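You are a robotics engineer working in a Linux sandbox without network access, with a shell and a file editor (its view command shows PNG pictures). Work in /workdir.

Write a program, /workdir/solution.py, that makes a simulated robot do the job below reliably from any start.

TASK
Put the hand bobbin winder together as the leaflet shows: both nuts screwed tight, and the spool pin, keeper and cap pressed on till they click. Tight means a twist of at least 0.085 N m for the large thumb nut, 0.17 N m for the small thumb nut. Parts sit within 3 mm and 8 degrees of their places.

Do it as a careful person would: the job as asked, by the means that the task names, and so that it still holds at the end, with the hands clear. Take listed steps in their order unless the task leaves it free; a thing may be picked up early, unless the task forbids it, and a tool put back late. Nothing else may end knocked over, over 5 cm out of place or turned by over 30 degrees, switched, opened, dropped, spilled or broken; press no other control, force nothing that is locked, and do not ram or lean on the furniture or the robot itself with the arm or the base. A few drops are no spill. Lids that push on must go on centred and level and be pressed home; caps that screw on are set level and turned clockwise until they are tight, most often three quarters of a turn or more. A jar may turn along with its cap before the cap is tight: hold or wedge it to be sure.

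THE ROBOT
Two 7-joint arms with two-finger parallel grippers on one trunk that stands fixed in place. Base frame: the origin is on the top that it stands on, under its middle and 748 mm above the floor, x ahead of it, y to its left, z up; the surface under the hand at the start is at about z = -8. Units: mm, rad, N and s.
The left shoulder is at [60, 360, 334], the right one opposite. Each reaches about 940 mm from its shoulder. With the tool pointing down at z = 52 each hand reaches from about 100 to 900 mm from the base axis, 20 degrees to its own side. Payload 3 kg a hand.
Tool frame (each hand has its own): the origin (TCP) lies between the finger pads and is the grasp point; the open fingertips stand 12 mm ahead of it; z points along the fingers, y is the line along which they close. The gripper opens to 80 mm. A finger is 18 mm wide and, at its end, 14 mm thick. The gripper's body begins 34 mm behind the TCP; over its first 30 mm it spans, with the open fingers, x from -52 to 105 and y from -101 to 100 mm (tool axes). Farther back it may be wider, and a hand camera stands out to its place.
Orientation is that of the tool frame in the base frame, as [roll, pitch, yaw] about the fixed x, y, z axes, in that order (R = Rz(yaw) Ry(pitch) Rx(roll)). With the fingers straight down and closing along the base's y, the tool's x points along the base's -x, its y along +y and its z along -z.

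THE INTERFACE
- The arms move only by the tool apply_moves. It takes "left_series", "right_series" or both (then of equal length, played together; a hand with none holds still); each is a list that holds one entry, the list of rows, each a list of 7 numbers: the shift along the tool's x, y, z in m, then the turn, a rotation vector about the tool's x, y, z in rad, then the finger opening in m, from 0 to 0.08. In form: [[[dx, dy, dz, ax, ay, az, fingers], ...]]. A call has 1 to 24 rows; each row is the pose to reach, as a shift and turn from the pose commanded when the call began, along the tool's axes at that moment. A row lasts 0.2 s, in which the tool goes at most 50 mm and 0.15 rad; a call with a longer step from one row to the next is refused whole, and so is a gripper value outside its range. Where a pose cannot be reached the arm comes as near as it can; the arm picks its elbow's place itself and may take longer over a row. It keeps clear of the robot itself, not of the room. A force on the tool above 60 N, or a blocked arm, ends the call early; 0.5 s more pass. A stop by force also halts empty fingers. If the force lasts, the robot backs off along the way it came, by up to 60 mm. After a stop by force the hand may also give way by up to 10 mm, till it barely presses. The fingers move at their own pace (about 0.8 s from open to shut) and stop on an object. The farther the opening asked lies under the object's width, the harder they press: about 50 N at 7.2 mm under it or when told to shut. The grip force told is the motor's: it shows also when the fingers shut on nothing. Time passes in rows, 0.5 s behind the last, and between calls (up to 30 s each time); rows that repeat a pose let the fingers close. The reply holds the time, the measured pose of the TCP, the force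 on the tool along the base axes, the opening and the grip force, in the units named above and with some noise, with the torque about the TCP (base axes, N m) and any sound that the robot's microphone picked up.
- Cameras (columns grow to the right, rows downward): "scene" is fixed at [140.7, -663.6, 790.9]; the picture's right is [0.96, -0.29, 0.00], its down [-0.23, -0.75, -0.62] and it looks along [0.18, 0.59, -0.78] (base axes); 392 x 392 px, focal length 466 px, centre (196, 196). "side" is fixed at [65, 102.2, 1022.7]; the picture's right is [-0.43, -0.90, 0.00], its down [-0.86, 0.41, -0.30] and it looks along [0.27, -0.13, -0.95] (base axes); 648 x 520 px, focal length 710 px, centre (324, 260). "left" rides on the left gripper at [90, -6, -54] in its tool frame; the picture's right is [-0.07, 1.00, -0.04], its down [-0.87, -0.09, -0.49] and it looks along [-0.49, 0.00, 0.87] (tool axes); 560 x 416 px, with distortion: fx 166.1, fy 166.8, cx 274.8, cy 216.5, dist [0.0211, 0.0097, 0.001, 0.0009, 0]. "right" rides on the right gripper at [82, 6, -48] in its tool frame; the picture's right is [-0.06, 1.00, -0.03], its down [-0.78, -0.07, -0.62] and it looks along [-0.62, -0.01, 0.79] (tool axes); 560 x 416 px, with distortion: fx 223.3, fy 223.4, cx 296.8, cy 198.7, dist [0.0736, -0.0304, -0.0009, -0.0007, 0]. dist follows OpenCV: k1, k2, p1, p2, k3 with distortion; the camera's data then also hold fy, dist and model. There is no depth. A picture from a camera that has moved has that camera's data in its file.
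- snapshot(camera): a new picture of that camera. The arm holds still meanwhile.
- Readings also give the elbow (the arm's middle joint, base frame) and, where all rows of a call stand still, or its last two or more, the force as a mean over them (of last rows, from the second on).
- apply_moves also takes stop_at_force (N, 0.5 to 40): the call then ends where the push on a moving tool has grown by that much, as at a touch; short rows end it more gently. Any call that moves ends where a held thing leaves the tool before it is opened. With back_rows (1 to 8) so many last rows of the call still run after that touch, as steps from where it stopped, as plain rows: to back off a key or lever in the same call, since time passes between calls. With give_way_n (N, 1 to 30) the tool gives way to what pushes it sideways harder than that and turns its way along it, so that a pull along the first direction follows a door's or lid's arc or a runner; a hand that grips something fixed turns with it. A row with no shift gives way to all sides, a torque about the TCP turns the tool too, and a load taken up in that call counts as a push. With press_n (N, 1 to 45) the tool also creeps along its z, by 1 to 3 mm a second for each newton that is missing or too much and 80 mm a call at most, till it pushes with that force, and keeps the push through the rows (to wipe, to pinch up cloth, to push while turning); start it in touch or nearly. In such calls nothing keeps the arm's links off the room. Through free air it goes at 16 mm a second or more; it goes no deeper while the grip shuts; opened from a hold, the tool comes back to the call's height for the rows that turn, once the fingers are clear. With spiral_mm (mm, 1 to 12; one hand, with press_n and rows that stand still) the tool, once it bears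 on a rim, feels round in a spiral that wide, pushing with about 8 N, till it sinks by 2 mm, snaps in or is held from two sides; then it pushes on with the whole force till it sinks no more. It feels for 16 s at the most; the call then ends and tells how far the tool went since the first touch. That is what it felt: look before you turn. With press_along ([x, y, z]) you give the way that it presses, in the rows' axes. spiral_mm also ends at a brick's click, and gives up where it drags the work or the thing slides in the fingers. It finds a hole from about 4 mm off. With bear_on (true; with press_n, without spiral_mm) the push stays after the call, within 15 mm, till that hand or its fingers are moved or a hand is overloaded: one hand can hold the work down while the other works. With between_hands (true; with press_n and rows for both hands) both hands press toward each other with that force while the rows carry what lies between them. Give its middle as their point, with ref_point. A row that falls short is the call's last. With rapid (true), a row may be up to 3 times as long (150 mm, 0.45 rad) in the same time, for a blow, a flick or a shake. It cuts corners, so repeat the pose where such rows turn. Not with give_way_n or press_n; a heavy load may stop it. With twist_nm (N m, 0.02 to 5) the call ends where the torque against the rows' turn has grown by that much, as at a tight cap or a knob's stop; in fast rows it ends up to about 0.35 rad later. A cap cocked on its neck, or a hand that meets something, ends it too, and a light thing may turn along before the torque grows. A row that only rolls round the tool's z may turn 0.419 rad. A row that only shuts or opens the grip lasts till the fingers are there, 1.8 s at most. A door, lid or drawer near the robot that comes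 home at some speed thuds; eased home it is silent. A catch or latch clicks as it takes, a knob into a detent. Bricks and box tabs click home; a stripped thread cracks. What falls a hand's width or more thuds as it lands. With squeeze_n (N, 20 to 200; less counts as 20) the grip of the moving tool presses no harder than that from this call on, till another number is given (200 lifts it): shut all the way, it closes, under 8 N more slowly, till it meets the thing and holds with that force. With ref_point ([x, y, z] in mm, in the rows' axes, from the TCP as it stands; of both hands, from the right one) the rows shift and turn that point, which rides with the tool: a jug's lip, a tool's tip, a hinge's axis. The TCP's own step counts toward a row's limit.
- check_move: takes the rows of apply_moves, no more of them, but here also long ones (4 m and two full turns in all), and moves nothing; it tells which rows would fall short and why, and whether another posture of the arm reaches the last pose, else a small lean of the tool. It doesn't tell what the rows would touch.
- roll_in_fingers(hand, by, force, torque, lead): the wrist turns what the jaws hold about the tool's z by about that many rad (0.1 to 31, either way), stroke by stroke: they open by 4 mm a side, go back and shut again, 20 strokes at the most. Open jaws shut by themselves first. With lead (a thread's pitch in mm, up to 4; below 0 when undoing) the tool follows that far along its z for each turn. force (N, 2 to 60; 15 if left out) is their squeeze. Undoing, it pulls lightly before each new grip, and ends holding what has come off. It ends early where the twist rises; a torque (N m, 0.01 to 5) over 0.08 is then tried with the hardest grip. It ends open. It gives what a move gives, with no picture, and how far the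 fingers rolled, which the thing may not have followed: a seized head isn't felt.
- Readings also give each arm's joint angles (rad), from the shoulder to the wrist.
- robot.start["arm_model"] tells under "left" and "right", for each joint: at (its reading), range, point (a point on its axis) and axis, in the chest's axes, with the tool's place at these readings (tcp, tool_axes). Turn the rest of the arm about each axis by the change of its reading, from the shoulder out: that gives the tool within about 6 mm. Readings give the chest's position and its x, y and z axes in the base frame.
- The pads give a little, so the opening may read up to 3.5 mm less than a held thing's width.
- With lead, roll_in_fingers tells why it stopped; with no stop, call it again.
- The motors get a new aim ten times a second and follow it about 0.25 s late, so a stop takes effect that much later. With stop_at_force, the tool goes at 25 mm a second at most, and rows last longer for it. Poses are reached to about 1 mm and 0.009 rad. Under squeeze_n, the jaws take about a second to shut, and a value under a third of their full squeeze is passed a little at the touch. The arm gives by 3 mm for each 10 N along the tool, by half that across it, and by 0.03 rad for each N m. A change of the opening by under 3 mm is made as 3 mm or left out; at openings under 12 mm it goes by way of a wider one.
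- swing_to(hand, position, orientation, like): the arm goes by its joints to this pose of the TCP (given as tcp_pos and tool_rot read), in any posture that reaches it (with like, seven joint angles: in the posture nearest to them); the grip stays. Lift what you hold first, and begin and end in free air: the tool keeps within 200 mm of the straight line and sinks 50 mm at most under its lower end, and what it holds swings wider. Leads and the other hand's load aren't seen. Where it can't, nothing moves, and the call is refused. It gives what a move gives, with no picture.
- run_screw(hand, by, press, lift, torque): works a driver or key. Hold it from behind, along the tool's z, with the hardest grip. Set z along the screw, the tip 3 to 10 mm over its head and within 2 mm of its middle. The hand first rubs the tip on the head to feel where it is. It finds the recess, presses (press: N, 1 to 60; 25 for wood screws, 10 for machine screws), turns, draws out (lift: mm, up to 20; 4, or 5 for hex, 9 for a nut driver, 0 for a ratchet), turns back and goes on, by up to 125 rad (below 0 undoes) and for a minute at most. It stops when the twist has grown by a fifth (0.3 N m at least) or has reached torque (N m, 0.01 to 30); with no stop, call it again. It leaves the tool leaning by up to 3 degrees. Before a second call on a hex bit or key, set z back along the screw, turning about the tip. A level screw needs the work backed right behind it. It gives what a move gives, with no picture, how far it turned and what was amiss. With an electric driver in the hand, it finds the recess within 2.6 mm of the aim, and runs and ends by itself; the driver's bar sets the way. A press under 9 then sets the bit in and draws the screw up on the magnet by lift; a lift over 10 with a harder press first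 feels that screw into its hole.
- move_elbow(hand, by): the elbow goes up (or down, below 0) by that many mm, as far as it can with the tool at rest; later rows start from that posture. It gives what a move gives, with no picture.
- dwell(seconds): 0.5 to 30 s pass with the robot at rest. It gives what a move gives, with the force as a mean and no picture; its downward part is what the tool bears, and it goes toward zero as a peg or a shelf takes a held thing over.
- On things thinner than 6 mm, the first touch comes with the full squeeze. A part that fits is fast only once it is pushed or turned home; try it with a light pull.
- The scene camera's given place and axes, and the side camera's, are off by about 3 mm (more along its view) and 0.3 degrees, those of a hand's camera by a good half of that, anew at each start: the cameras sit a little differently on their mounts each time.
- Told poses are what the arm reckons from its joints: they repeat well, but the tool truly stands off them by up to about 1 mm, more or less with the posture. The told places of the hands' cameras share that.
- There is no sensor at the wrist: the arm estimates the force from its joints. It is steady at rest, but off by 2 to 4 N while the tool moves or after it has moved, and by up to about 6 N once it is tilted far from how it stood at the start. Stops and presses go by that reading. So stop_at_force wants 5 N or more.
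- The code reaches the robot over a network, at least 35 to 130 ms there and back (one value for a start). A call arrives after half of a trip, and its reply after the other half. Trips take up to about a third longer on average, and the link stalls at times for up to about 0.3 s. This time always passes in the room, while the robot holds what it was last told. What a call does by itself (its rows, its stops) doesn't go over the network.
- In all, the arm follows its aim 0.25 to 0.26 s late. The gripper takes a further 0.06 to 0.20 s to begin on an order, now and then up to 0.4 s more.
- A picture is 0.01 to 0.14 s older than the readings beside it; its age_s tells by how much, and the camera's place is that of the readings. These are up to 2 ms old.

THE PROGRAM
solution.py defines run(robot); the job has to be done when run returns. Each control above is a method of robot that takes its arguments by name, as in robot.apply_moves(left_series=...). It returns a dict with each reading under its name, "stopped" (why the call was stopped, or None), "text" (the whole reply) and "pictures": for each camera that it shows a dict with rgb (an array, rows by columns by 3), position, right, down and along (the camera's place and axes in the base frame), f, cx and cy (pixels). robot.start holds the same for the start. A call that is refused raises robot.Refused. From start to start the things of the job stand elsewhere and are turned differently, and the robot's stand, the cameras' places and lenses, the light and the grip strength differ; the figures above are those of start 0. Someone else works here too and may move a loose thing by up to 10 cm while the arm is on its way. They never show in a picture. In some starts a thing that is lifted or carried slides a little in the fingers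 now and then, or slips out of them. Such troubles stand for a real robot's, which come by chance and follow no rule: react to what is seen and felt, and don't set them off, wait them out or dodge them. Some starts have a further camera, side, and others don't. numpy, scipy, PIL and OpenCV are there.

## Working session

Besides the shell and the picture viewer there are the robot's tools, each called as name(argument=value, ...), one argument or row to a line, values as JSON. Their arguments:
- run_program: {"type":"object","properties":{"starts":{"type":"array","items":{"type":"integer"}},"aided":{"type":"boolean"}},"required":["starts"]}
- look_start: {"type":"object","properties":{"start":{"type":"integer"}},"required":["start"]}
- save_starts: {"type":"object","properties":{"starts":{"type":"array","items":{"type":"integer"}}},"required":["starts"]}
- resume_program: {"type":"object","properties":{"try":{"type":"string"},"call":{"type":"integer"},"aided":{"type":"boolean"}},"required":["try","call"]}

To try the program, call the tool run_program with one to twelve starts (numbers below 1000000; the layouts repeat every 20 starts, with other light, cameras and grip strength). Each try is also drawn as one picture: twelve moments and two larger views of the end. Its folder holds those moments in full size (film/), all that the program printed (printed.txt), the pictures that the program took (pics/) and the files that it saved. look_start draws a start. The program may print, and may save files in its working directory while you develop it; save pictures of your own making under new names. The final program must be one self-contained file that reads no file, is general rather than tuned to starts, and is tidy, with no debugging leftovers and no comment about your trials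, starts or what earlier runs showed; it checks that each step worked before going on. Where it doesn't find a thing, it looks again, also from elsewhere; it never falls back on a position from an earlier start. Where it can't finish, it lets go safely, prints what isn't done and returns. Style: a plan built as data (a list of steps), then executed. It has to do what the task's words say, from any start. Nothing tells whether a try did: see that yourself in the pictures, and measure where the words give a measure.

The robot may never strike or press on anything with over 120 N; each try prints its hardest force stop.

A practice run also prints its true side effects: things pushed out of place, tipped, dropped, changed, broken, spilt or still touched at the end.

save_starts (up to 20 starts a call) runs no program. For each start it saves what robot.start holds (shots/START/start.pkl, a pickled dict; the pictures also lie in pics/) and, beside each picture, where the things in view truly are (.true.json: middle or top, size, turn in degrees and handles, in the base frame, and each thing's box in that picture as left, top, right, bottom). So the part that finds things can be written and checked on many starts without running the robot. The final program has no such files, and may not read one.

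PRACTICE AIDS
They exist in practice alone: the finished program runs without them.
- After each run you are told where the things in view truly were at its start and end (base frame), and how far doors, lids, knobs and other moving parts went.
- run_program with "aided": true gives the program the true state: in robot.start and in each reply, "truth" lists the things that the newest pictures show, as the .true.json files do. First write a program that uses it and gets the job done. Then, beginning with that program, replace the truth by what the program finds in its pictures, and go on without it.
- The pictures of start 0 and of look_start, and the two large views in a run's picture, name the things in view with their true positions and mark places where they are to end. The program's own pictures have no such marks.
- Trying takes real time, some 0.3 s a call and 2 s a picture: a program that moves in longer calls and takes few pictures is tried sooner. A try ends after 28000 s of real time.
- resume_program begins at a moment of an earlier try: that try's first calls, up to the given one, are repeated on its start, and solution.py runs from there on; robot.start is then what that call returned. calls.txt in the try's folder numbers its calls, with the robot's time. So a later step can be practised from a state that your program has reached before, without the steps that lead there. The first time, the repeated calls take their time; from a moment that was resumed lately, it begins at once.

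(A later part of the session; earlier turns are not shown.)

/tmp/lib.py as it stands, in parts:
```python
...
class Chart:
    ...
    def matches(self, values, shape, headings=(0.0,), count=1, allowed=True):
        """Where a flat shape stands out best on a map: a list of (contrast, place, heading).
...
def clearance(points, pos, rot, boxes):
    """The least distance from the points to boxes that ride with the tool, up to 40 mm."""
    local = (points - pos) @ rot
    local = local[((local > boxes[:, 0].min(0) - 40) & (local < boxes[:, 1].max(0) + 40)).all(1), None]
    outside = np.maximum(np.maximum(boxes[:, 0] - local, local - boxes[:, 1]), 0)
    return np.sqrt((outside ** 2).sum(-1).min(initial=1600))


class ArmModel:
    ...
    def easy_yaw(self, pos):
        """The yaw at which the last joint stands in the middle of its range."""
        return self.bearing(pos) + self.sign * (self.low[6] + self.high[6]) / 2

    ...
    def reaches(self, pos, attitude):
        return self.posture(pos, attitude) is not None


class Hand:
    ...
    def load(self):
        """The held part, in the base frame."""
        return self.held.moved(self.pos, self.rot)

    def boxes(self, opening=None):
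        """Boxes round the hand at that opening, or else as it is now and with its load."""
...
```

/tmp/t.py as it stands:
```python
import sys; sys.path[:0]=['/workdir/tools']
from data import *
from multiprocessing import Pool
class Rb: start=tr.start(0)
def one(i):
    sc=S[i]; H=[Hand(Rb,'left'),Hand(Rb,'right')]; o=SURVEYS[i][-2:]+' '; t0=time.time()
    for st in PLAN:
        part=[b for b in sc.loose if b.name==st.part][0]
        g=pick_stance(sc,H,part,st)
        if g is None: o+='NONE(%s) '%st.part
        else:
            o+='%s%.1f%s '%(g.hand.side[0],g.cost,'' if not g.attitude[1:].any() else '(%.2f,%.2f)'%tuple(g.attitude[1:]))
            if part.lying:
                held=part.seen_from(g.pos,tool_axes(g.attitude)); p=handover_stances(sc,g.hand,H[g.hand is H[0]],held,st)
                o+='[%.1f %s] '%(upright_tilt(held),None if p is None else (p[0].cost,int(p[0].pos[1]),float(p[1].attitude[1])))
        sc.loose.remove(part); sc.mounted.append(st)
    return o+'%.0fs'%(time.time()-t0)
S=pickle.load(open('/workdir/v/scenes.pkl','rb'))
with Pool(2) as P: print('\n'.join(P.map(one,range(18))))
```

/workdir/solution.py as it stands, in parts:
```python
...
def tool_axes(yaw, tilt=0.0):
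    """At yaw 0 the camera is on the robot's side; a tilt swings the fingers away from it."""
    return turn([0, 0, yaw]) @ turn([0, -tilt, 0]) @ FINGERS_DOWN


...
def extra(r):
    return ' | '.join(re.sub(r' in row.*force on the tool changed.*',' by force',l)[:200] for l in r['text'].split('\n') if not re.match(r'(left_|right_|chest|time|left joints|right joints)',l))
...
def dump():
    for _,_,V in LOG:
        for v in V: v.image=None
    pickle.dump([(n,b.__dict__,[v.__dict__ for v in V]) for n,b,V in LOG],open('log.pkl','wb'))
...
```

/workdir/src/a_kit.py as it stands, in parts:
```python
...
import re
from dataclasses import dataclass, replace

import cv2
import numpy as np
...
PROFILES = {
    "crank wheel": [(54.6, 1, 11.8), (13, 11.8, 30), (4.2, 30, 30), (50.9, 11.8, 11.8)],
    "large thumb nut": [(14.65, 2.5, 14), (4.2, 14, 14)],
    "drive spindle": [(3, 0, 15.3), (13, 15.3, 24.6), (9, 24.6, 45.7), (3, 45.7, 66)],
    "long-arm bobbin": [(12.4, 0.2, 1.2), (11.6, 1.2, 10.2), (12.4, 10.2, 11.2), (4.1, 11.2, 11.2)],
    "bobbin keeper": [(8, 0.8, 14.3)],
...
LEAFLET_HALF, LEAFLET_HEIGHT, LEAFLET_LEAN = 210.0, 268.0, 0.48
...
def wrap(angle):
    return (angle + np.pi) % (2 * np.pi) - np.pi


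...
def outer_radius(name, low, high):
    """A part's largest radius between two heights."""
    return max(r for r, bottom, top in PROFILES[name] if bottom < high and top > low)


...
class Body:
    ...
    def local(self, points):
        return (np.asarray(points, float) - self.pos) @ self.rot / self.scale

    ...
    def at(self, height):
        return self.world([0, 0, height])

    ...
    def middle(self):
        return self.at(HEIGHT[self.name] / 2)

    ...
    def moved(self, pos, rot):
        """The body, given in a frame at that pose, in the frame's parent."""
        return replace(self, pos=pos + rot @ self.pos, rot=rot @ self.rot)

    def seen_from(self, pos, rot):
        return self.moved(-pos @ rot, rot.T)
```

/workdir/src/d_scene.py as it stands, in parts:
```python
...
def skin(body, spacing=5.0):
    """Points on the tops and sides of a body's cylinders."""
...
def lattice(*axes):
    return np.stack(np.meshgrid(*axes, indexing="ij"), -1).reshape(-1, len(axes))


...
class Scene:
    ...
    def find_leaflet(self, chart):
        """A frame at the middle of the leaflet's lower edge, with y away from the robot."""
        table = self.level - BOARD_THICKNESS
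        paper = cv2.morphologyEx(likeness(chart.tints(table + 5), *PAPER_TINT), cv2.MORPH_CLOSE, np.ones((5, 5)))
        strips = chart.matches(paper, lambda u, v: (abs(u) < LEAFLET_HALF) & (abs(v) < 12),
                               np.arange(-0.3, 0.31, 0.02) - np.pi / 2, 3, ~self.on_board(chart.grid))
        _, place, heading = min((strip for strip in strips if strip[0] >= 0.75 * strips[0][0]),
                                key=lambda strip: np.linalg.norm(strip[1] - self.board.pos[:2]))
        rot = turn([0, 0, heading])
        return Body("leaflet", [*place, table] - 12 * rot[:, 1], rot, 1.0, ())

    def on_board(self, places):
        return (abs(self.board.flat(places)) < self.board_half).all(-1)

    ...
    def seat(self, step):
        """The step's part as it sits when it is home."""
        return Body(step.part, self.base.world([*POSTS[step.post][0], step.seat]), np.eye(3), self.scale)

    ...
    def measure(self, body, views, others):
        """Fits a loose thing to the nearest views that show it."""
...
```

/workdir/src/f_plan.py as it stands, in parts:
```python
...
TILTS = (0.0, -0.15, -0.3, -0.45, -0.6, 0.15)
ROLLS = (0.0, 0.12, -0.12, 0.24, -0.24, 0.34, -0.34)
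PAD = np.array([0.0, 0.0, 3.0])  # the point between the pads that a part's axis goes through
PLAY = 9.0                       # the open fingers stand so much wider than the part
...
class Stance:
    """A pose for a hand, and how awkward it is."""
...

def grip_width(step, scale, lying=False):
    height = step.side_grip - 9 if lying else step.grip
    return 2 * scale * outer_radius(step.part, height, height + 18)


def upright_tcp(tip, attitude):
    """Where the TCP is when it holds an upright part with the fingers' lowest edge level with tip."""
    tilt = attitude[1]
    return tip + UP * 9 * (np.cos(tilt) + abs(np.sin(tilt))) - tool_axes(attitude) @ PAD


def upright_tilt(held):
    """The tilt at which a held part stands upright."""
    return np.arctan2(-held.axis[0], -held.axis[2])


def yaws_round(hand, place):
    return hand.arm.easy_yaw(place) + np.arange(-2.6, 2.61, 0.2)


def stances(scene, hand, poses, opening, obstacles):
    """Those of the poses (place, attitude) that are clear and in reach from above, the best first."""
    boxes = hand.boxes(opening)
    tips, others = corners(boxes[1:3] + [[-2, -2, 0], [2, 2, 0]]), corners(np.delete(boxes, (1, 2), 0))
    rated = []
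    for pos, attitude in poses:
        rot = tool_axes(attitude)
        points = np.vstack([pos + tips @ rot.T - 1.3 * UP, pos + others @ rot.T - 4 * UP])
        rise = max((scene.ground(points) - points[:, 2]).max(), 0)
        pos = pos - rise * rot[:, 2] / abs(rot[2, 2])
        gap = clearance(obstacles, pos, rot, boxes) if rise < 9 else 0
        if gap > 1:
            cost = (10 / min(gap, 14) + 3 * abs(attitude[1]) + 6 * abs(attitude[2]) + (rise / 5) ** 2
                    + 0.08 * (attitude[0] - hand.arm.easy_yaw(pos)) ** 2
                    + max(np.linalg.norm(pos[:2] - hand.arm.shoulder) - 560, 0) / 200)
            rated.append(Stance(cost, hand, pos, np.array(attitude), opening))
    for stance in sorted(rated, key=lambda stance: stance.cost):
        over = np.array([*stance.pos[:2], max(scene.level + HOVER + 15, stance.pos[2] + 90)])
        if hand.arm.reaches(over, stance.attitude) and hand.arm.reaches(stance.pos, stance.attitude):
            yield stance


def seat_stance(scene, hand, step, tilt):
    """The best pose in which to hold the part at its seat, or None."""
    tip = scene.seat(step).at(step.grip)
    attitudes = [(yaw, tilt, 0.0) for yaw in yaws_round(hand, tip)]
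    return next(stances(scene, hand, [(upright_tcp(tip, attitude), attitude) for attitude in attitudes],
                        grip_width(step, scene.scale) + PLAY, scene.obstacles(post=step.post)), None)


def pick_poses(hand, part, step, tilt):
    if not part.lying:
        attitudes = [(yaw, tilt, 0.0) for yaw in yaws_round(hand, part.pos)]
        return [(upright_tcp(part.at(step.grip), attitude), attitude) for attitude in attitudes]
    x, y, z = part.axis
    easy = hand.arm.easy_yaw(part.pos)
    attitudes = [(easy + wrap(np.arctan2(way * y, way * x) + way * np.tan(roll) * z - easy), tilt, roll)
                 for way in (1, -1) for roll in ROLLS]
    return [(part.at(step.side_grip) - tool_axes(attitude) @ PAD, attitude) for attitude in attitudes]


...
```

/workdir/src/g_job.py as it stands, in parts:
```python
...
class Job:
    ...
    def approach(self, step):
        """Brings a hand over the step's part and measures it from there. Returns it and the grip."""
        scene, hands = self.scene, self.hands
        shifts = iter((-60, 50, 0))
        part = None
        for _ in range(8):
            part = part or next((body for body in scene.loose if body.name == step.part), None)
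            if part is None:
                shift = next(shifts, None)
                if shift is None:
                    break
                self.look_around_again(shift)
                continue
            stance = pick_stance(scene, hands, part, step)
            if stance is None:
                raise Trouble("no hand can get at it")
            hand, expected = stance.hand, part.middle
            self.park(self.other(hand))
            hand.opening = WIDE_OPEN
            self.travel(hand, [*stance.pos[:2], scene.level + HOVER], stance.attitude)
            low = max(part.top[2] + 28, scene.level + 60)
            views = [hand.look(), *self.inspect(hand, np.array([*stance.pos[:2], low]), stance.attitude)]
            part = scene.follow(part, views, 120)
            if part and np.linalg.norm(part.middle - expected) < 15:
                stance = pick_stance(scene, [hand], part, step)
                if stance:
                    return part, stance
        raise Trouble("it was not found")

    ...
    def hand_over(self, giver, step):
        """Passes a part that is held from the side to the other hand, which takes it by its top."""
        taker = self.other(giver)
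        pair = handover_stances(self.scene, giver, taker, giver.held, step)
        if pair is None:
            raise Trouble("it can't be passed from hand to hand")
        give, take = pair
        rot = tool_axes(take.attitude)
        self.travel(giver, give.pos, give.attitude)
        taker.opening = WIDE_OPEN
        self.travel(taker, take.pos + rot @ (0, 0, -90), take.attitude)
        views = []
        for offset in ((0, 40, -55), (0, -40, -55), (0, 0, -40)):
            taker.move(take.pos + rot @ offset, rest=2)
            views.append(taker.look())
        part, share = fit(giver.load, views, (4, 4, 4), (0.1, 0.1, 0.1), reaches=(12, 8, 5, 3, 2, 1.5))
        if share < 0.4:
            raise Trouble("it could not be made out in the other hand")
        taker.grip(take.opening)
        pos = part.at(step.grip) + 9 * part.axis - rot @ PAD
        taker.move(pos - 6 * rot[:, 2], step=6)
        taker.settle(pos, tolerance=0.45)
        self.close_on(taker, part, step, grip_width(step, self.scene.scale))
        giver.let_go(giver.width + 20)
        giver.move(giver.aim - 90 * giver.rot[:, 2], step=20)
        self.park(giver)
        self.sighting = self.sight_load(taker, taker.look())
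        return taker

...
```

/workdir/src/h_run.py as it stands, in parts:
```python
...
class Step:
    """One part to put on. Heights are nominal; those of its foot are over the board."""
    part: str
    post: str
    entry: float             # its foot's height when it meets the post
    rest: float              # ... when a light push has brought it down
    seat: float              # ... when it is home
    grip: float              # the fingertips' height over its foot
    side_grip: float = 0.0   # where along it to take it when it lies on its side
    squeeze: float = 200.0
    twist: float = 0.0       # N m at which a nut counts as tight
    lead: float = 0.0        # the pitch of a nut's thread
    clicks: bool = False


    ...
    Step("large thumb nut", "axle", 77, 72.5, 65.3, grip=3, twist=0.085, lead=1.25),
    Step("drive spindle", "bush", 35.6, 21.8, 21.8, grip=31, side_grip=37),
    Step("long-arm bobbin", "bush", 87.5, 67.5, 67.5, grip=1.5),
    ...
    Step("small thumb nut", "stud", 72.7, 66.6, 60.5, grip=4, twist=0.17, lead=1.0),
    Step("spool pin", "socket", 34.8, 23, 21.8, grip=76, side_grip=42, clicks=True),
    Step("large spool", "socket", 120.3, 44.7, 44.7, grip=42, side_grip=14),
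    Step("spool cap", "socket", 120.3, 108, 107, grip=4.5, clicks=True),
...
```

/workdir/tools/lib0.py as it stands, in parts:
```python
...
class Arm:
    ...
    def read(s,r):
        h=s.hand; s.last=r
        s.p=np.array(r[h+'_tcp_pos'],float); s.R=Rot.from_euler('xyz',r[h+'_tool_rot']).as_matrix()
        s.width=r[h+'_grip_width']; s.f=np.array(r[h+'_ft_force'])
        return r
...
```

```bash
cd /workdir && python3 - <<'E'
p='src/d_scene.py'; s=open(p).read()
s=s.replace('''        strips = chart.matches(paper, lambda u, v: (abs(u) < LEAFLET_HALF) & (abs(v) < 12),
                               np.arange(-0.3, 0.31, 0.02) - np.pi / 2, 3, ~self.on_board(chart.grid))
''','''        beyond = ~self.on_board(chart.grid) & self.on_board(chart.grid - (220, 0))
        strips = chart.matches(paper, lambda u, v: (abs(u) < LEAFLET_HALF) & (abs(v) < 12),
                               np.arange(-0.3, 0.31, 0.02) - np.pi / 2, 3, beyond)
''')
open(p,'w').write(s)
p='src/f_plan.py'; s=open(p).read()
s=s.replace('''def grip_width(step, scale, lying=False):
    height = step.side_grip - 9 if lying else step.grip
    return 2 * scale * outer_radius(step.part, height, height + 18)
''','''def grip_width(step, scale, along=None):
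    """How wide the part is where it is held: from above, or from the side so far along it."""
    height = step.grip if along is None else along - 9
    return 2 * scale * outer_radius(step.part, height, height + 18)
''')
s=s.replace("cost = (10 / min(gap, 14) + 3 * abs(attitude[1]) + 6 * abs(attitude[2]) + (rise / 5) ** 2","cost = (8 / min(gap, 12) + 2 * abs(attitude[1]) ** 0.5 + 6 * abs(attitude[2]) + (rise / 5) ** 2")
a=s.index('def pick_poses')
s=s[:a]+'''def pick_poses(hand, part, step, tilt, along):
    if along is None:
        attitudes = [(yaw, tilt, 0.0) for yaw in yaws_round(hand, part.pos)]
        return [(upright_tcp(part.at(step.grip), attitude), attitude) for attitude in attitudes]
    x, y, z = part.axis
    easy = hand.arm.easy_yaw(part.pos)
    attitudes = [(easy + wrap(np.arctan2(way * y, way * x) + way * np.tan(roll) * z - easy), tilt, roll)
                 for way in (1, -1) for roll in ROLLS]
    return [(part.at(along) - tool_axes(attitude) @ PAD, attitude) for attitude in attitudes]


def handover_stances(scene, giver, taker, held, opening, step):
    """Poses in which a part held from the side is taken by its top, or None if there are none."""
    obstacles, way = scene.obstacles(), np.sign(upright_tilt(held))
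    shell = np.vstack([lattice(*[np.linspace(low, high, int((high - low) / 12) + 2) for low, high in box.T])
                       for box in giver.boxes(opening)])

    def works(stance):
        rot = tool_axes(stance.attitude)
        return (clearance(obstacles, stance.pos, rot, stance.hand.boxes(stance.opening)) > 10
                and all(stance.hand.arm.reaches(stance.pos - back * rot[:, 2], stance.attitude) for back in (0, 90)))

    for lean, slant in ((0.85, 0.0), (0.65, 0.0), (0.75, 0.2), (0.65, 0.4)):
        for x, y in ((400, 230), (400, 150), (400, -200), (420, 0)):
            give = Stance(8 * slant, giver, np.array([x, scene.base.pos[1] + giver.arm.sign * y, scene.level + 170]),
                          np.array([-way * giver.arm.sign * np.pi / 2, upright_tilt(held) - way * lean, 0]), opening)
            part = held.moved(give.pos, tool_axes(give.attitude))
            attitude = np.array([giver.arm.sign * np.pi / 2, lean + slant, 0])
            take = Stance(give.cost, taker, part.at(step.grip) + 9 * part.axis - tool_axes(attitude) @ PAD,
                          attitude, grip_width(step, scene.scale) + PLAY + 4)
            gap = clearance(give.pos + shell @ tool_axes(give.attitude).T, take.pos, tool_axes(attitude),
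                            taker.boxes(take.opening))
            if gap > 4 and works(give) and works(take):
                return give, take
    return None


def pick_stance(scene, hands, part, step, only=None):
    """The best way to take a loose part such that it can also be brought to its seat."""
    around = scene.obstacles(without=part)
    best = None
    for tilt, along, (hand, other) in product(TILTS, step.side_grips if part.lying else [None], (hands, hands[::-1])):
        if only not in (None, hand) or best and best.cost < 1.4 + 2 * abs(tilt) ** 0.5:
            continue
        width = grip_width(step, scene.scale, along)
        rows = part.rows[len(PROFILES[part.name]):] if along is None else part.rows[part.rows[:, 2] > width]
        obstacles = np.vstack([around, skin(replace(part, rows=rows))]) if len(rows) else around
        options = stances(scene, hand, pick_poses(hand, part, step, tilt, along), width + PLAY, obstacles)
        for stance in islice(options, 3 if part.lying else 1):
            if part.lying:
                held = part.seen_from(stance.pos, tool_axes(stance.attitude))
                then = (handover_stances(scene, hand, other, held, stance.opening, step) or [None])[0]
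            else:
                then = seat_stance(scene, hand, step, tilt)
            if then and (best is None or stance.cost + then.cost < best.cost):
                best = replace(stance, cost=stance.cost + then.cost)
    return best


'''
open(p,'w').write(s)
p='src/a_kit.py'; s=open(p).read()
s=s.replace("from dataclasses import dataclass, replace\n","from dataclasses import dataclass, replace\nfrom itertools import islice, product\n")
open(p,'w').write(s)
p='src/g_job.py'; s=open(p).read()
s=s.replace("pick_stance(scene, [hand], part, step)","pick_stance(scene, hands, part, step, only=hand)")
s=s.replace("giver, taker, giver.held, step)","giver, taker, giver.held, giver.width + PLAY, step)")
open(p,'w').write(s)
p='src/h_run.py'; s=open(p).read()
s=s.replace("side_grip: float = 0.0   #","side_grips: tuple = ()   #").replace("side_grip=37","side_grips=(20, 37)").replace("side_grip=42","side_grips=(42, 18, 56)").replace("side_grip=14","side_grips=(14,)")
open(p,'w').write(s)
E
sed -i 's/held,st)/held,g.opening,st)/; s/o+=.\[%.1f %s\] .%(upright/o+="[w%.0f %.1f %s] "%(g.opening,upright/' /tmp/t.py
cat > tools/dev.py <<'E'


# ======================= development harness =======================
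import pickle, time as _t, traceback
np.set_printoptions(precision=2, suppress=True, linewidth=200)
LOG=[]; _F=open('dev.txt','w'); _S=dict(t=0,n=0,truth=[])
def dl(*a):
    print('%4.0f #%d'%(_S['t'],_S['n']),*a,file=_F,flush=True)
def _extra(r):
    return ' | '.join(re.sub(r' in row.*force on the tool changed.*',' by force',l)[:230] for l in r['text'].split('\n') if not re.match(r'(left_|right_|chest|time|left joints|right joints)',l))
class Spy:
    def __init__(s,robot): s._r=robot; s.start=robot.start; s.Refused=robot.Refused
    def __getattr__(s,name):
        f=getattr(s._r,name)
        def g(**k):
            r=f(**k); _S['n']+=1; _S['t']=r.get('time',_S['t'])
            if r.get('truth'): _S['truth']=r['truth']
            if name!='snapshot':
                side=k.get('hand') or ('left' if 'left_series' in k else 'right'); e=_extra(r)
                o={a:b for a,b in k.items() if a in('press_n','spiral_mm','squeeze_n','twist_nm')}
                if e or o or name!='apply_moves': dl('   ',name,side,o or '',r[side+'_tcp_pos'],'F',r[side+'_ft_force'],'M',r[side+'_moment'][2],'w',r[side+'_grip_width'],e)
            return r
        return g
def wrapm(cls,name,after=None,before=None):
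    f=getattr(cls,name)
    def g(*a,**k):
        if before: before(*a,**k)
        r=f(*a,**k)
        if after: after(r,*a,**k)
        return r
    setattr(cls,name,g)
def _tr(name,p):
    T=[t for t in _S['truth'] if t['name']==name]
    if not T: return ''
    t=min(T,key=lambda t:np.linalg.norm(t['centre']-p)); return 'TRUE-est %s tilt %s'%((t['centre']-p).round(1),t['tilt'])
_fit=fit
def fit(body,views,*a,**k):
    import sys
    r=_fit(body,views,*a,**k); who=sys._getframe(1).f_code.co_name
    if who not in('measure','<listcomp>','find_base'):
        LOG.append((who+' '+body.name,r[0],views))
        d=r[0].pos-body.pos; w=Rotation.from_matrix(r[0].rot@body.rot.T).as_rotvec()*100
        if body.name!='base': d=r[0].middle-body.middle
        if who=='sight_load': d=d@views[0].tool; w=w@views[0].tool
        dl('  fit',len(LOG)-1,who,body.name,'d',d,'w',w,'q %.2f'%r[1],'s %.4f'%r[0].scale if body.name=='base' else _tr(body.name,r[0].middle))
    return r
def _follow(r,sc,body,views,*a,**k):
    LOG.append(('follow '+body.name,r or body,views)); dl('  follow',len(LOG)-1,body.name,body.middle,'GONE' if r is None else '%s ax %s q %.2f %s'%(r.middle-body.middle,r.axis,sc.measure(r,views,[])[1],_tr(body.name,r.middle)))
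wrapm(Scene,'follow',_follow)
wrapm(Scene,'take_stock',lambda r,sc,views,names:(LOG.append(('stock',sc.base,views)),dl('stock',len(LOG)-1,len(sc.loose),'of',len(names),[(b.name[-8:],*b.middle.round().astype(int).tolist(),*'L'*bool(b.lying)) for b in sc.loose])))
wrapm(Job,'carry_out',before=lambda j,st:dl('STEP',st.part))
wrapm(Job,'approach',lambda r,*a:dl('  stance',r[1].hand.side,r[1].pos,r[1].attitude,'cost %.1f'%r[1].cost))
wrapm(Job,'close_on',lambda r,j,h,*a:dl('  held',h.held.pos,'tilt %.3f'%upright_tilt(h.held)))
wrapm(Job,'lower',lambda r,j,h,st:dl('  lowered',(h.load.pos-r)/j.scene.scale,'rest',st.rest,h.attitude))
wrapm(Job,'press_home',lambda r,j,h,st,*a:h.held and dl('  pressed',j.scene.base.local(h.load.pos),'seat',st.seat))
wrapm(Job,'confirm',lambda r,j,h,st:_S.setdefault('ok',[]).append(st.part))
_run=run
def run(robot):
    t0=_t.time()
    try: _run(Spy(robot))
    except Exception as e:
        dl(traceback.format_exc()); print('EXC',repr(e)[:200])
    finally:
        print('confirmed',len(_S.get('ok',[])),'real %.0f cpu %.0f'%(_t.time()-t0,_t.process_time()))
        pickle.dump([(n,b.__dict__,[{**v.__dict__,'image':None} for v in V]) for n,b,V in LOG],open('log.pkl','wb'))
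E
cat > build.sh <<'E'
#!/bin/sh
# ./build.sh        -> final solution.py ; ./build.sh dev [extra.py] -> with the development harness
cd /workdir; cat src/[a-z]_*.py > solution.py
[ "$1" = dev ] && cat tools/dev.py $2 >> solution.py
python3 -m py_compile solution.py && rm -rf __pycache__; wc -l solution.py
E
chmod +x build.sh; ./build.sh dev
export OMP_NUM_THREADS=1 OPENBLAS_NUM_THREADS=1; timeout 570 python3 /tmp/t.py
```

```text
1362 solution.py
21 r1.3 l1.3 r1.8 l2.2 r1.4 r4.3(-0.30,0.00) l4.5(-0.45,0.00) l4.3(-0.15,0.00) l2.9(-0.15,0.00) l1.6(0.00,-0.12) [w15 -1.9 (0.0, 284, 0.85)] l1.4 l2.2 5s
22 r1.3 l2.3 r1.8 l1.4 l1.4 l3.1(0.15,0.00) l3.0(0.15,0.00) r2.8 r1.3 r1.7 [w45 1.8 (0.0, -186, 0.85)] l1.3 r1.5 4s
23 r1.3 r4.9(-0.30,0.00) r1.6 r2.4 r1.5 l3.1(0.15,0.00) r4.2 r3.1(-0.15,0.00) l2.0 l1.1 [w45 1.6 (0.0, 232, 0.85)] r1.4 l2.4 4s
25 r1.3 r2.9(-0.15,0.00) l1.8 l1.4 r1.3 l2.9(0.15,0.00) l1.8 l3.0(0.15,0.00) r1.3 l0.7 [w46 1.8 (0.0, 159, 0.85)] r1.3 r1.3 5s
26 r1.3 r1.3 l1.8 r1.4 r2.0 l3.3(0.15,0.00) l2.2 r2.9 l1.5 l0.8 [w45 -1.8 (0.0, 191, 0.85)] l1.4 l2.3 4s
27 r1.3 l3.1 l1.6 r1.3 l4.0(0.15,0.00) l2.9(0.15,0.00) l1.8 r2.7 l1.3 l1.4(0.00,-0.12) [w45 -1.9 (0.0, 161, 0.85)] r1.4 r2.9(-0.15,0.00) 5s
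28 r1.3 r3.5(-0.30,0.00) l2.6 r1.4 l2.4 l4.0(-0.30,0.00) l3.9(-0.30,0.00) r4.0(-0.15,0.00) r1.8 l1.9(-0.15,0.00) [w46 -1.8 (0.0, 228, 0.85)] l1.3 r2.4 6s
29 r1.3 r2.9(-0.15,0.00) r1.6 r1.4 l1.4 l3.1(0.15,0.00) r4.0(-0.30,0.00) r2.9(-0.15,0.00) r1.6 r1.7 [w15 1.8 (0.0, -315, 0.85)] l1.4 r1.3 5s
30 r1.3 r1.3 l1.8 r1.9 l2.0 l2.9(0.15,0.00) l3.1(0.15,0.00) l1.9 r1.3 l0.7 [w45 -1.9 (0.0, 177, 0.85)] l1.3 r1.3 3s
31 r1.3 r1.3 l1.6 l1.5 r1.3 l3.0(0.15,0.00) l2.2 l1.9 l3.2 l0.7 [w44 1.8 (0.0, 229, 0.85)] l1.3 l2.3 4s
32 r1.3 l2.1 r1.8 l3.7(-0.30,0.00) r1.3 r4.5(0.15,0.00) l4.5(-0.45,0.00) r3.1(-0.15,0.00) r1.3 l4.0(0.00,0.12) [w15 1.6 (0.0, 279, 0.85)] l1.4 r1.3 6s
33 r1.4 l2.1 l1.9 l1.5 r1.3 l3.1(0.15,0.00) l2.9(0.15,0.00) l2.1 r1.4 l0.7 [w45 1.8 (0.0, 297, 0.85)] l1.3 r1.6 4s
34 r1.3 l2.0 r1.6 r1.4 r1.3 l2.9(0.15,0.00) l3.1(0.15,0.00) r3.2(-0.15,0.00) r1.9 l0.7 [w45 -1.8 (0.0, 155, 0.85)] l1.4 r3.5(-0.30,0.00) 4s
35 r1.3 l2.4 r1.7 l2.1 r2.2 l3.0(0.15,0.00) l3.1(0.15,0.00) l4.0(0.15,0.00) l1.5 l1.1 [w44 -1.8 (0.0, 186, 0.85)] l1.3 r1.3 4s
36 r1.3 l1.6 r1.7 r2.0 l1.4 l3.1(0.15,0.00) l4.2(-0.30,0.00) r2.9(-0.15,0.00) l2.2 l0.9 [w45 1.9 (0.0, 249, 0.85)] l1.4 r1.3 4s
37 r1.3 r1.3 l1.8 l1.4 l1.7 l3.3 l2.1 l1.8 l1.9 l1.5(0.00,-0.12) [w45 -1.9 (0.0, 278, 0.85)] l1.3 l1.6 3s
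38 r1.3 r3.5(-0.30,0.00) l1.8 l1.4 r2.0 l2.9(0.15,0.00) l1.8 l1.7 r1.3 l1.3 [w15 1.6 (0.0, 254, 0.85)] l1.3 l2.0 3s
39 r1.4 r1.3 r2.0 r2.0 l1.4 l2.8 l2.6 r2.4 l2.0 l2.1(0.00,0.12) [w44 -1.8 (0.0, 153, 0.85)] l1.4 r3.5(-0.30,0.00) 4s
```

run_program(
  starts=[21,22,25,28],
  aided=true,
)

```text
start 21: the program ran to its end; ended at 187 s after 121 calls; force stops 0; side effects: handwinder wheel is still touched; picture: runs/011_start21/film.png
truly, at the start (base frame, mm): crank wheel middle [388.0, -160.0, 22.0], turned -123.0 degrees; drive spindle middle [441.0, -33.0, 36.0], turned 71.0 degrees; long-arm bobbin middle [291.0, -308.0, 10.0], turned -60.0 degrees; tension disc middle [308.0, 297.0, 19.0], turned 102.0 degrees; tension disc middle [305.0, 362.0, 19.0], turned -69.0 degrees; tension spring middle [429.0, 345.0, 13.0], turned 110.0 degrees; large spool middle [427.0, 208.0, 34.0], turned 139.0 degrees; large thumb nut middle [306.0, -142.0, 12.0], turned -10.0 degrees; bobbin keeper middle [496.0, -317.0, 3.0], turned 2.0 degrees; small thumb nut middle [416.0, 403.0, 12.0], turned -81.0 degrees; spool pin middle [332.0, 470.0, 13.0], turned 82.0 degrees; spool cap middle [346.0, -308.0, 13.0], turned -11.0 degrees; bobbin winder leaflet middle [580.0, 117.0, 128.0], turned -88.0 degrees
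truly, at the end (base frame, mm): crank wheel middle [386.0, 50.0, 187.0], turned 166.0 degrees; drive spindle middle [441.0, -33.0, 36.0], turned 71.0 degrees; long-arm bobbin middle [291.0, -308.0, 10.0], turned -60.0 degrees; tension disc middle [308.0, 297.0, 19.0], turned 102.0 degrees; tension disc middle [305.0, 362.0, 19.0], turned -69.0 degrees; tension spring middle [429.0, 345.0, 13.0], turned 110.0 degrees; large spool middle [427.0, 208.0, 34.0], turned 139.0 degrees; large thumb nut middle [306.0, -142.0, 12.0], turned -10.0 degrees; bobbin keeper middle [496.0, -317.0, 3.0], turned 2.0 degrees; small thumb nut middle [416.0, 403.0, 12.0], turned -81.0 degrees; spool pin middle [331.0, 470.0, 13.0], turned 83.0 degrees; spool cap middle [346.0, -308.0, 13.0], turned -11.0 degrees; winder base middle [286.0, 55.0, 41.0], turned -88.0 degrees; project board middle [318.0, 56.0, 9.0], turned -88.0 degrees; bobbin winder leaflet middle [580.0, 117.0, 128.0], turned -88.0 degrees
EXC Trouble("the winder's base could not be measured")
confirmed 0 real 172 cpu 31

start 22: the program ran to its end; ended at 930 s after 422 calls; force stops 0; side effects: none; picture: runs/011_start22/film.png
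truly, at the start (base frame, mm): crank wheel middle [474.0, -138.0, 23.0], turned -55.0 degrees; drive spindle middle [492.0, -25.0, 37.0], turned -103.0 degrees; long-arm bobbin middle [486.0, 387.0, 11.0], turned -70.0 degrees; tension disc middle [378.0, 292.0, 19.0], turned -72.0 degrees; tension disc middle [374.0, 358.0, 19.0], turned 99.0 degrees; tension spring middle [531.0, -349.0, 13.0], turned -40.0 degrees; large spool middle [494.0, 267.0, 35.0], turned -94.0 degrees; large thumb nut middle [376.0, -320.0, 12.0], turned -124.0 degrees; bobbin keeper middle [378.0, 401.0, 13.0], turned -17.0 degrees; small thumb nut middle [529.0, -262.0, 12.0], turned -28.0 degrees; spool pin middle [299.0, 397.0, 18.0], turned 124.0 degrees; spool cap middle [460.0, -294.0, 14.0], turned 40.0 degrees; bobbin winder leaflet middle [667.0, 80.0, 129.0], turned -86.0 degrees; winder base middle [362.0, 43.0, 42.0], turned -86.0 degrees; project board middle [395.0, 46.0, 10.0], turned -86.0 degrees
truly, at the end (base frame, mm): crank wheel middle [368.0, -4.0, 56.0], turned -8.0 degrees; drive spindle middle [336.0, 54.0, 58.0], turned -108.0 degrees; long-arm bobbin middle [337.0, 54.0, 74.0], turned -88.0 degrees; tension disc middle [324.0, 117.0, 41.0], turned -57.0 degrees; tension disc middle [324.0, 116.0, 46.0], turned 125.0 degrees; tension spring middle [325.0, 117.0, 56.0], turned 19.0 degrees; large spool middle [494.0, 267.0, 35.0], turned -94.0 degrees; large thumb nut middle [368.0, -4.0, 75.0], turned 121.0 degrees; bobbin keeper middle [336.0, 54.0, 87.0], turned -14.0 degrees; small thumb nut middle [324.0, 117.0, 70.0], turned -2.0 degrees; spool pin middle [299.0, 397.0, 18.0], turned 124.0 degrees; spool cap middle [460.0, -294.0, 14.0], turned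 40.0 degrees; winder base middle [361.0, 43.0, 42.0], turned -86.0 degrees; project board middle [395.0, 46.0, 10.0], turned -86.0 degrees
EXC Refused('it found no way there; nothing moved')
confirmed 9 real 918 cpu 45

start 25: the program ran to its end; ended at 1043 s after 485 calls; force stops 0; side effects: none; picture: runs/011_start25/film.png
truly, at the start (base frame, mm): crank wheel middle [514.0, -248.0, 23.0], turned 72.0 degrees; drive spindle middle [514.0, 28.0, 37.0], turned 4.0 degrees; long-arm bobbin middle [451.0, 322.0, 10.0], turned -14.0 degrees; tension disc middle [377.0, 187.0, 19.0], turned -67.0 degrees; tension disc middle [369.0, 256.0, 19.0], turned 96.0 degrees; tension spring middle [359.0, 324.0, 13.0], turned 150.0 degrees; large spool middle [529.0, -132.0, 35.0], turned -174.0 degrees; large thumb nut middle [349.0, -423.0, 12.0], turned -43.0 degrees; bobbin keeper middle [549.0, -411.0, 12.0], turned 124.0 degrees; small thumb nut middle [384.0, -269.0, 12.0], turned -22.0 degrees; spool pin middle [513.0, 231.0, 18.0], turned -99.0 degrees; spool cap middle [446.0, -429.0, 13.0], turned -95.0 degrees; bobbin winder leaflet middle [679.0, -35.0, 128.0], turned -84.0 degrees; project board middle [406.0, -67.0, 9.0], turned -84.0 degrees; winder base middle [372.0, -70.0, 43.0], turned -84.0 degrees
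truly, at the end (base frame, mm): crank wheel middle [380.0, -119.0, 58.0], turned 99.0 degrees; drive spindle middle [345.0, -62.0, 59.0], turned -27.0 degrees; long-arm bobbin middle [345.0, -62.0, 76.0], turned -23.0 degrees; tension disc middle [328.0, 4.0, 47.0], turned -65.0 degrees; tension disc middle [328.0, 3.0, 42.0], turned 108.0 degrees; tension spring middle [328.0, 5.0, 57.0], turned 137.0 degrees; large spool middle [529.0, -132.0, 35.0], turned -174.0 degrees; large thumb nut middle [380.0, -119.0, 76.0], turned -134.0 degrees; bobbin keeper middle [345.0, -62.0, 89.0], turned -161.0 degrees; small thumb nut middle [328.0, 3.0, 72.0], turned -162.0 degrees; spool pin middle [514.0, 231.0, 18.0], turned -99.0 degrees; spool cap middle [446.0, -429.0, 13.0], turned -95.0 degrees; bobbin winder leaflet middle [679.0, -35.0, 128.0], turned -84.0 degrees; project board middle [406.0, -67.0, 9.0], turned -84.0 degrees; winder base middle [370.0, -71.0, 43.0], turned -83.0 degrees
truly, parts that move: door lever turns from 0 (shut) to 40 (open) degrees: -0 at the start, -0 to -0 on the way, -0 at the end
EXC Trouble('it was not found')
confirmed 9 real 1119 cpu 63

start 28: the program ran to its end; ended at 571 s after 262 calls; force stops 0; side effects: none; picture: runs/011_start28/film.png
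truly, at the start (base frame, mm): crank wheel middle [446.0, -227.0, 20.0], turned 21.0 degrees; drive spindle middle [413.0, -36.0, 34.0], turned -62.0 degrees; long-arm bobbin middle [421.0, -364.0, 7.0], turned 26.0 degrees; tension disc middle [321.0, 256.0, 16.0], turned -95.0 degrees; tension disc middle [314.0, 324.0, 16.0], turned -98.0 degrees; tension spring middle [261.0, 361.0, 10.0], turned -101.0 degrees; large spool middle [444.0, 201.0, 32.0], turned 71.0 degrees; large thumb nut middle [322.0, -376.0, 9.0], turned -20.0 degrees; bobbin keeper middle [362.0, -346.0, 9.0], turned 38.0 degrees; small thumb nut middle [268.0, 263.0, 9.0], turned -140.0 degrees; spool pin middle [462.0, 369.0, 8.0], turned 71.0 degrees; spool cap middle [309.0, -157.0, 10.0], turned -57.0 degrees; bobbin winder leaflet middle [620.0, 30.0, 125.0], turned -84.0 degrees; project board middle [347.0, 2.0, 6.0], turned -84.0 degrees; winder base middle [313.0, -2.0, 40.0], turned -84.0 degrees
truly, at the end (base frame, mm): crank wheel middle [322.0, -51.0, 54.0], turned -157.0 degrees; drive spindle middle [289.0, 8.0, 56.0], turned 10.0 degrees; long-arm bobbin middle [289.0, 8.0, 73.0], turned 97.0 degrees; tension disc middle [321.0, 256.0, 16.0], turned -95.0 degrees; tension disc middle [314.0, 324.0, 16.0], turned -98.0 degrees; tension spring middle [261.0, 361.0, 10.0], turned -101.0 degrees; large spool middle [444.0, 201.0, 32.0], turned 71.0 degrees; large thumb nut middle [322.0, -50.0, 73.0], turned 166.0 degrees; bobbin keeper middle [289.0, 8.0, 86.0], turned 82.0 degrees; small thumb nut middle [268.0, 263.0, 9.0], turned -140.0 degrees; spool pin middle [462.0, 369.0, 8.0], turned 71.0 degrees; spool cap middle [309.0, -157.0, 10.0], turned -57.0 degrees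; winder base middle [314.0, -2.0, 40.0], turned -85.0 degrees; project board middle [347.0, 2.0, 6.0], turned -84.0 degrees; bobbin winder leaflet middle [620.0, 30.0, 125.0], turned -84.0 degrees
truly, parts that move: door lever turns from 0 (shut) to 40 (open) degrees: -0 at the start, -0 to -0 on the way, -0 at the end
EXC Trouble('the left arm fell short of its goal')
confirmed 4 real 505 cpu 34
```

```bash
cd /workdir && ls && ls runs && wc -l src/*
```

```text
build.sh
old
pics
runs
shots
solution.py
src
start0
tools
v
002_start4
003_start4
004_start24
005_start24
006_start4
007_start0
008_start0
009_start21
009_start22
009_start23
009_start25
009_start26
009_start27
010_start28
010_start29
010_start30
010_start31
010_start32
010_start33
010_start34
010_start35
010_start36
010_start37
010_start38
010_start39
011_start21
011_start22
011_start25
011_start28
  147 src/a_kit.py
  200 src/b_vision.py
   69 src/c_search.py
  169 src/d_scene.py
  195 src/e_hand.py
  133 src/f_plan.py
  342 src/g_job.py
   42 src/h_run.py
 1297 total
```

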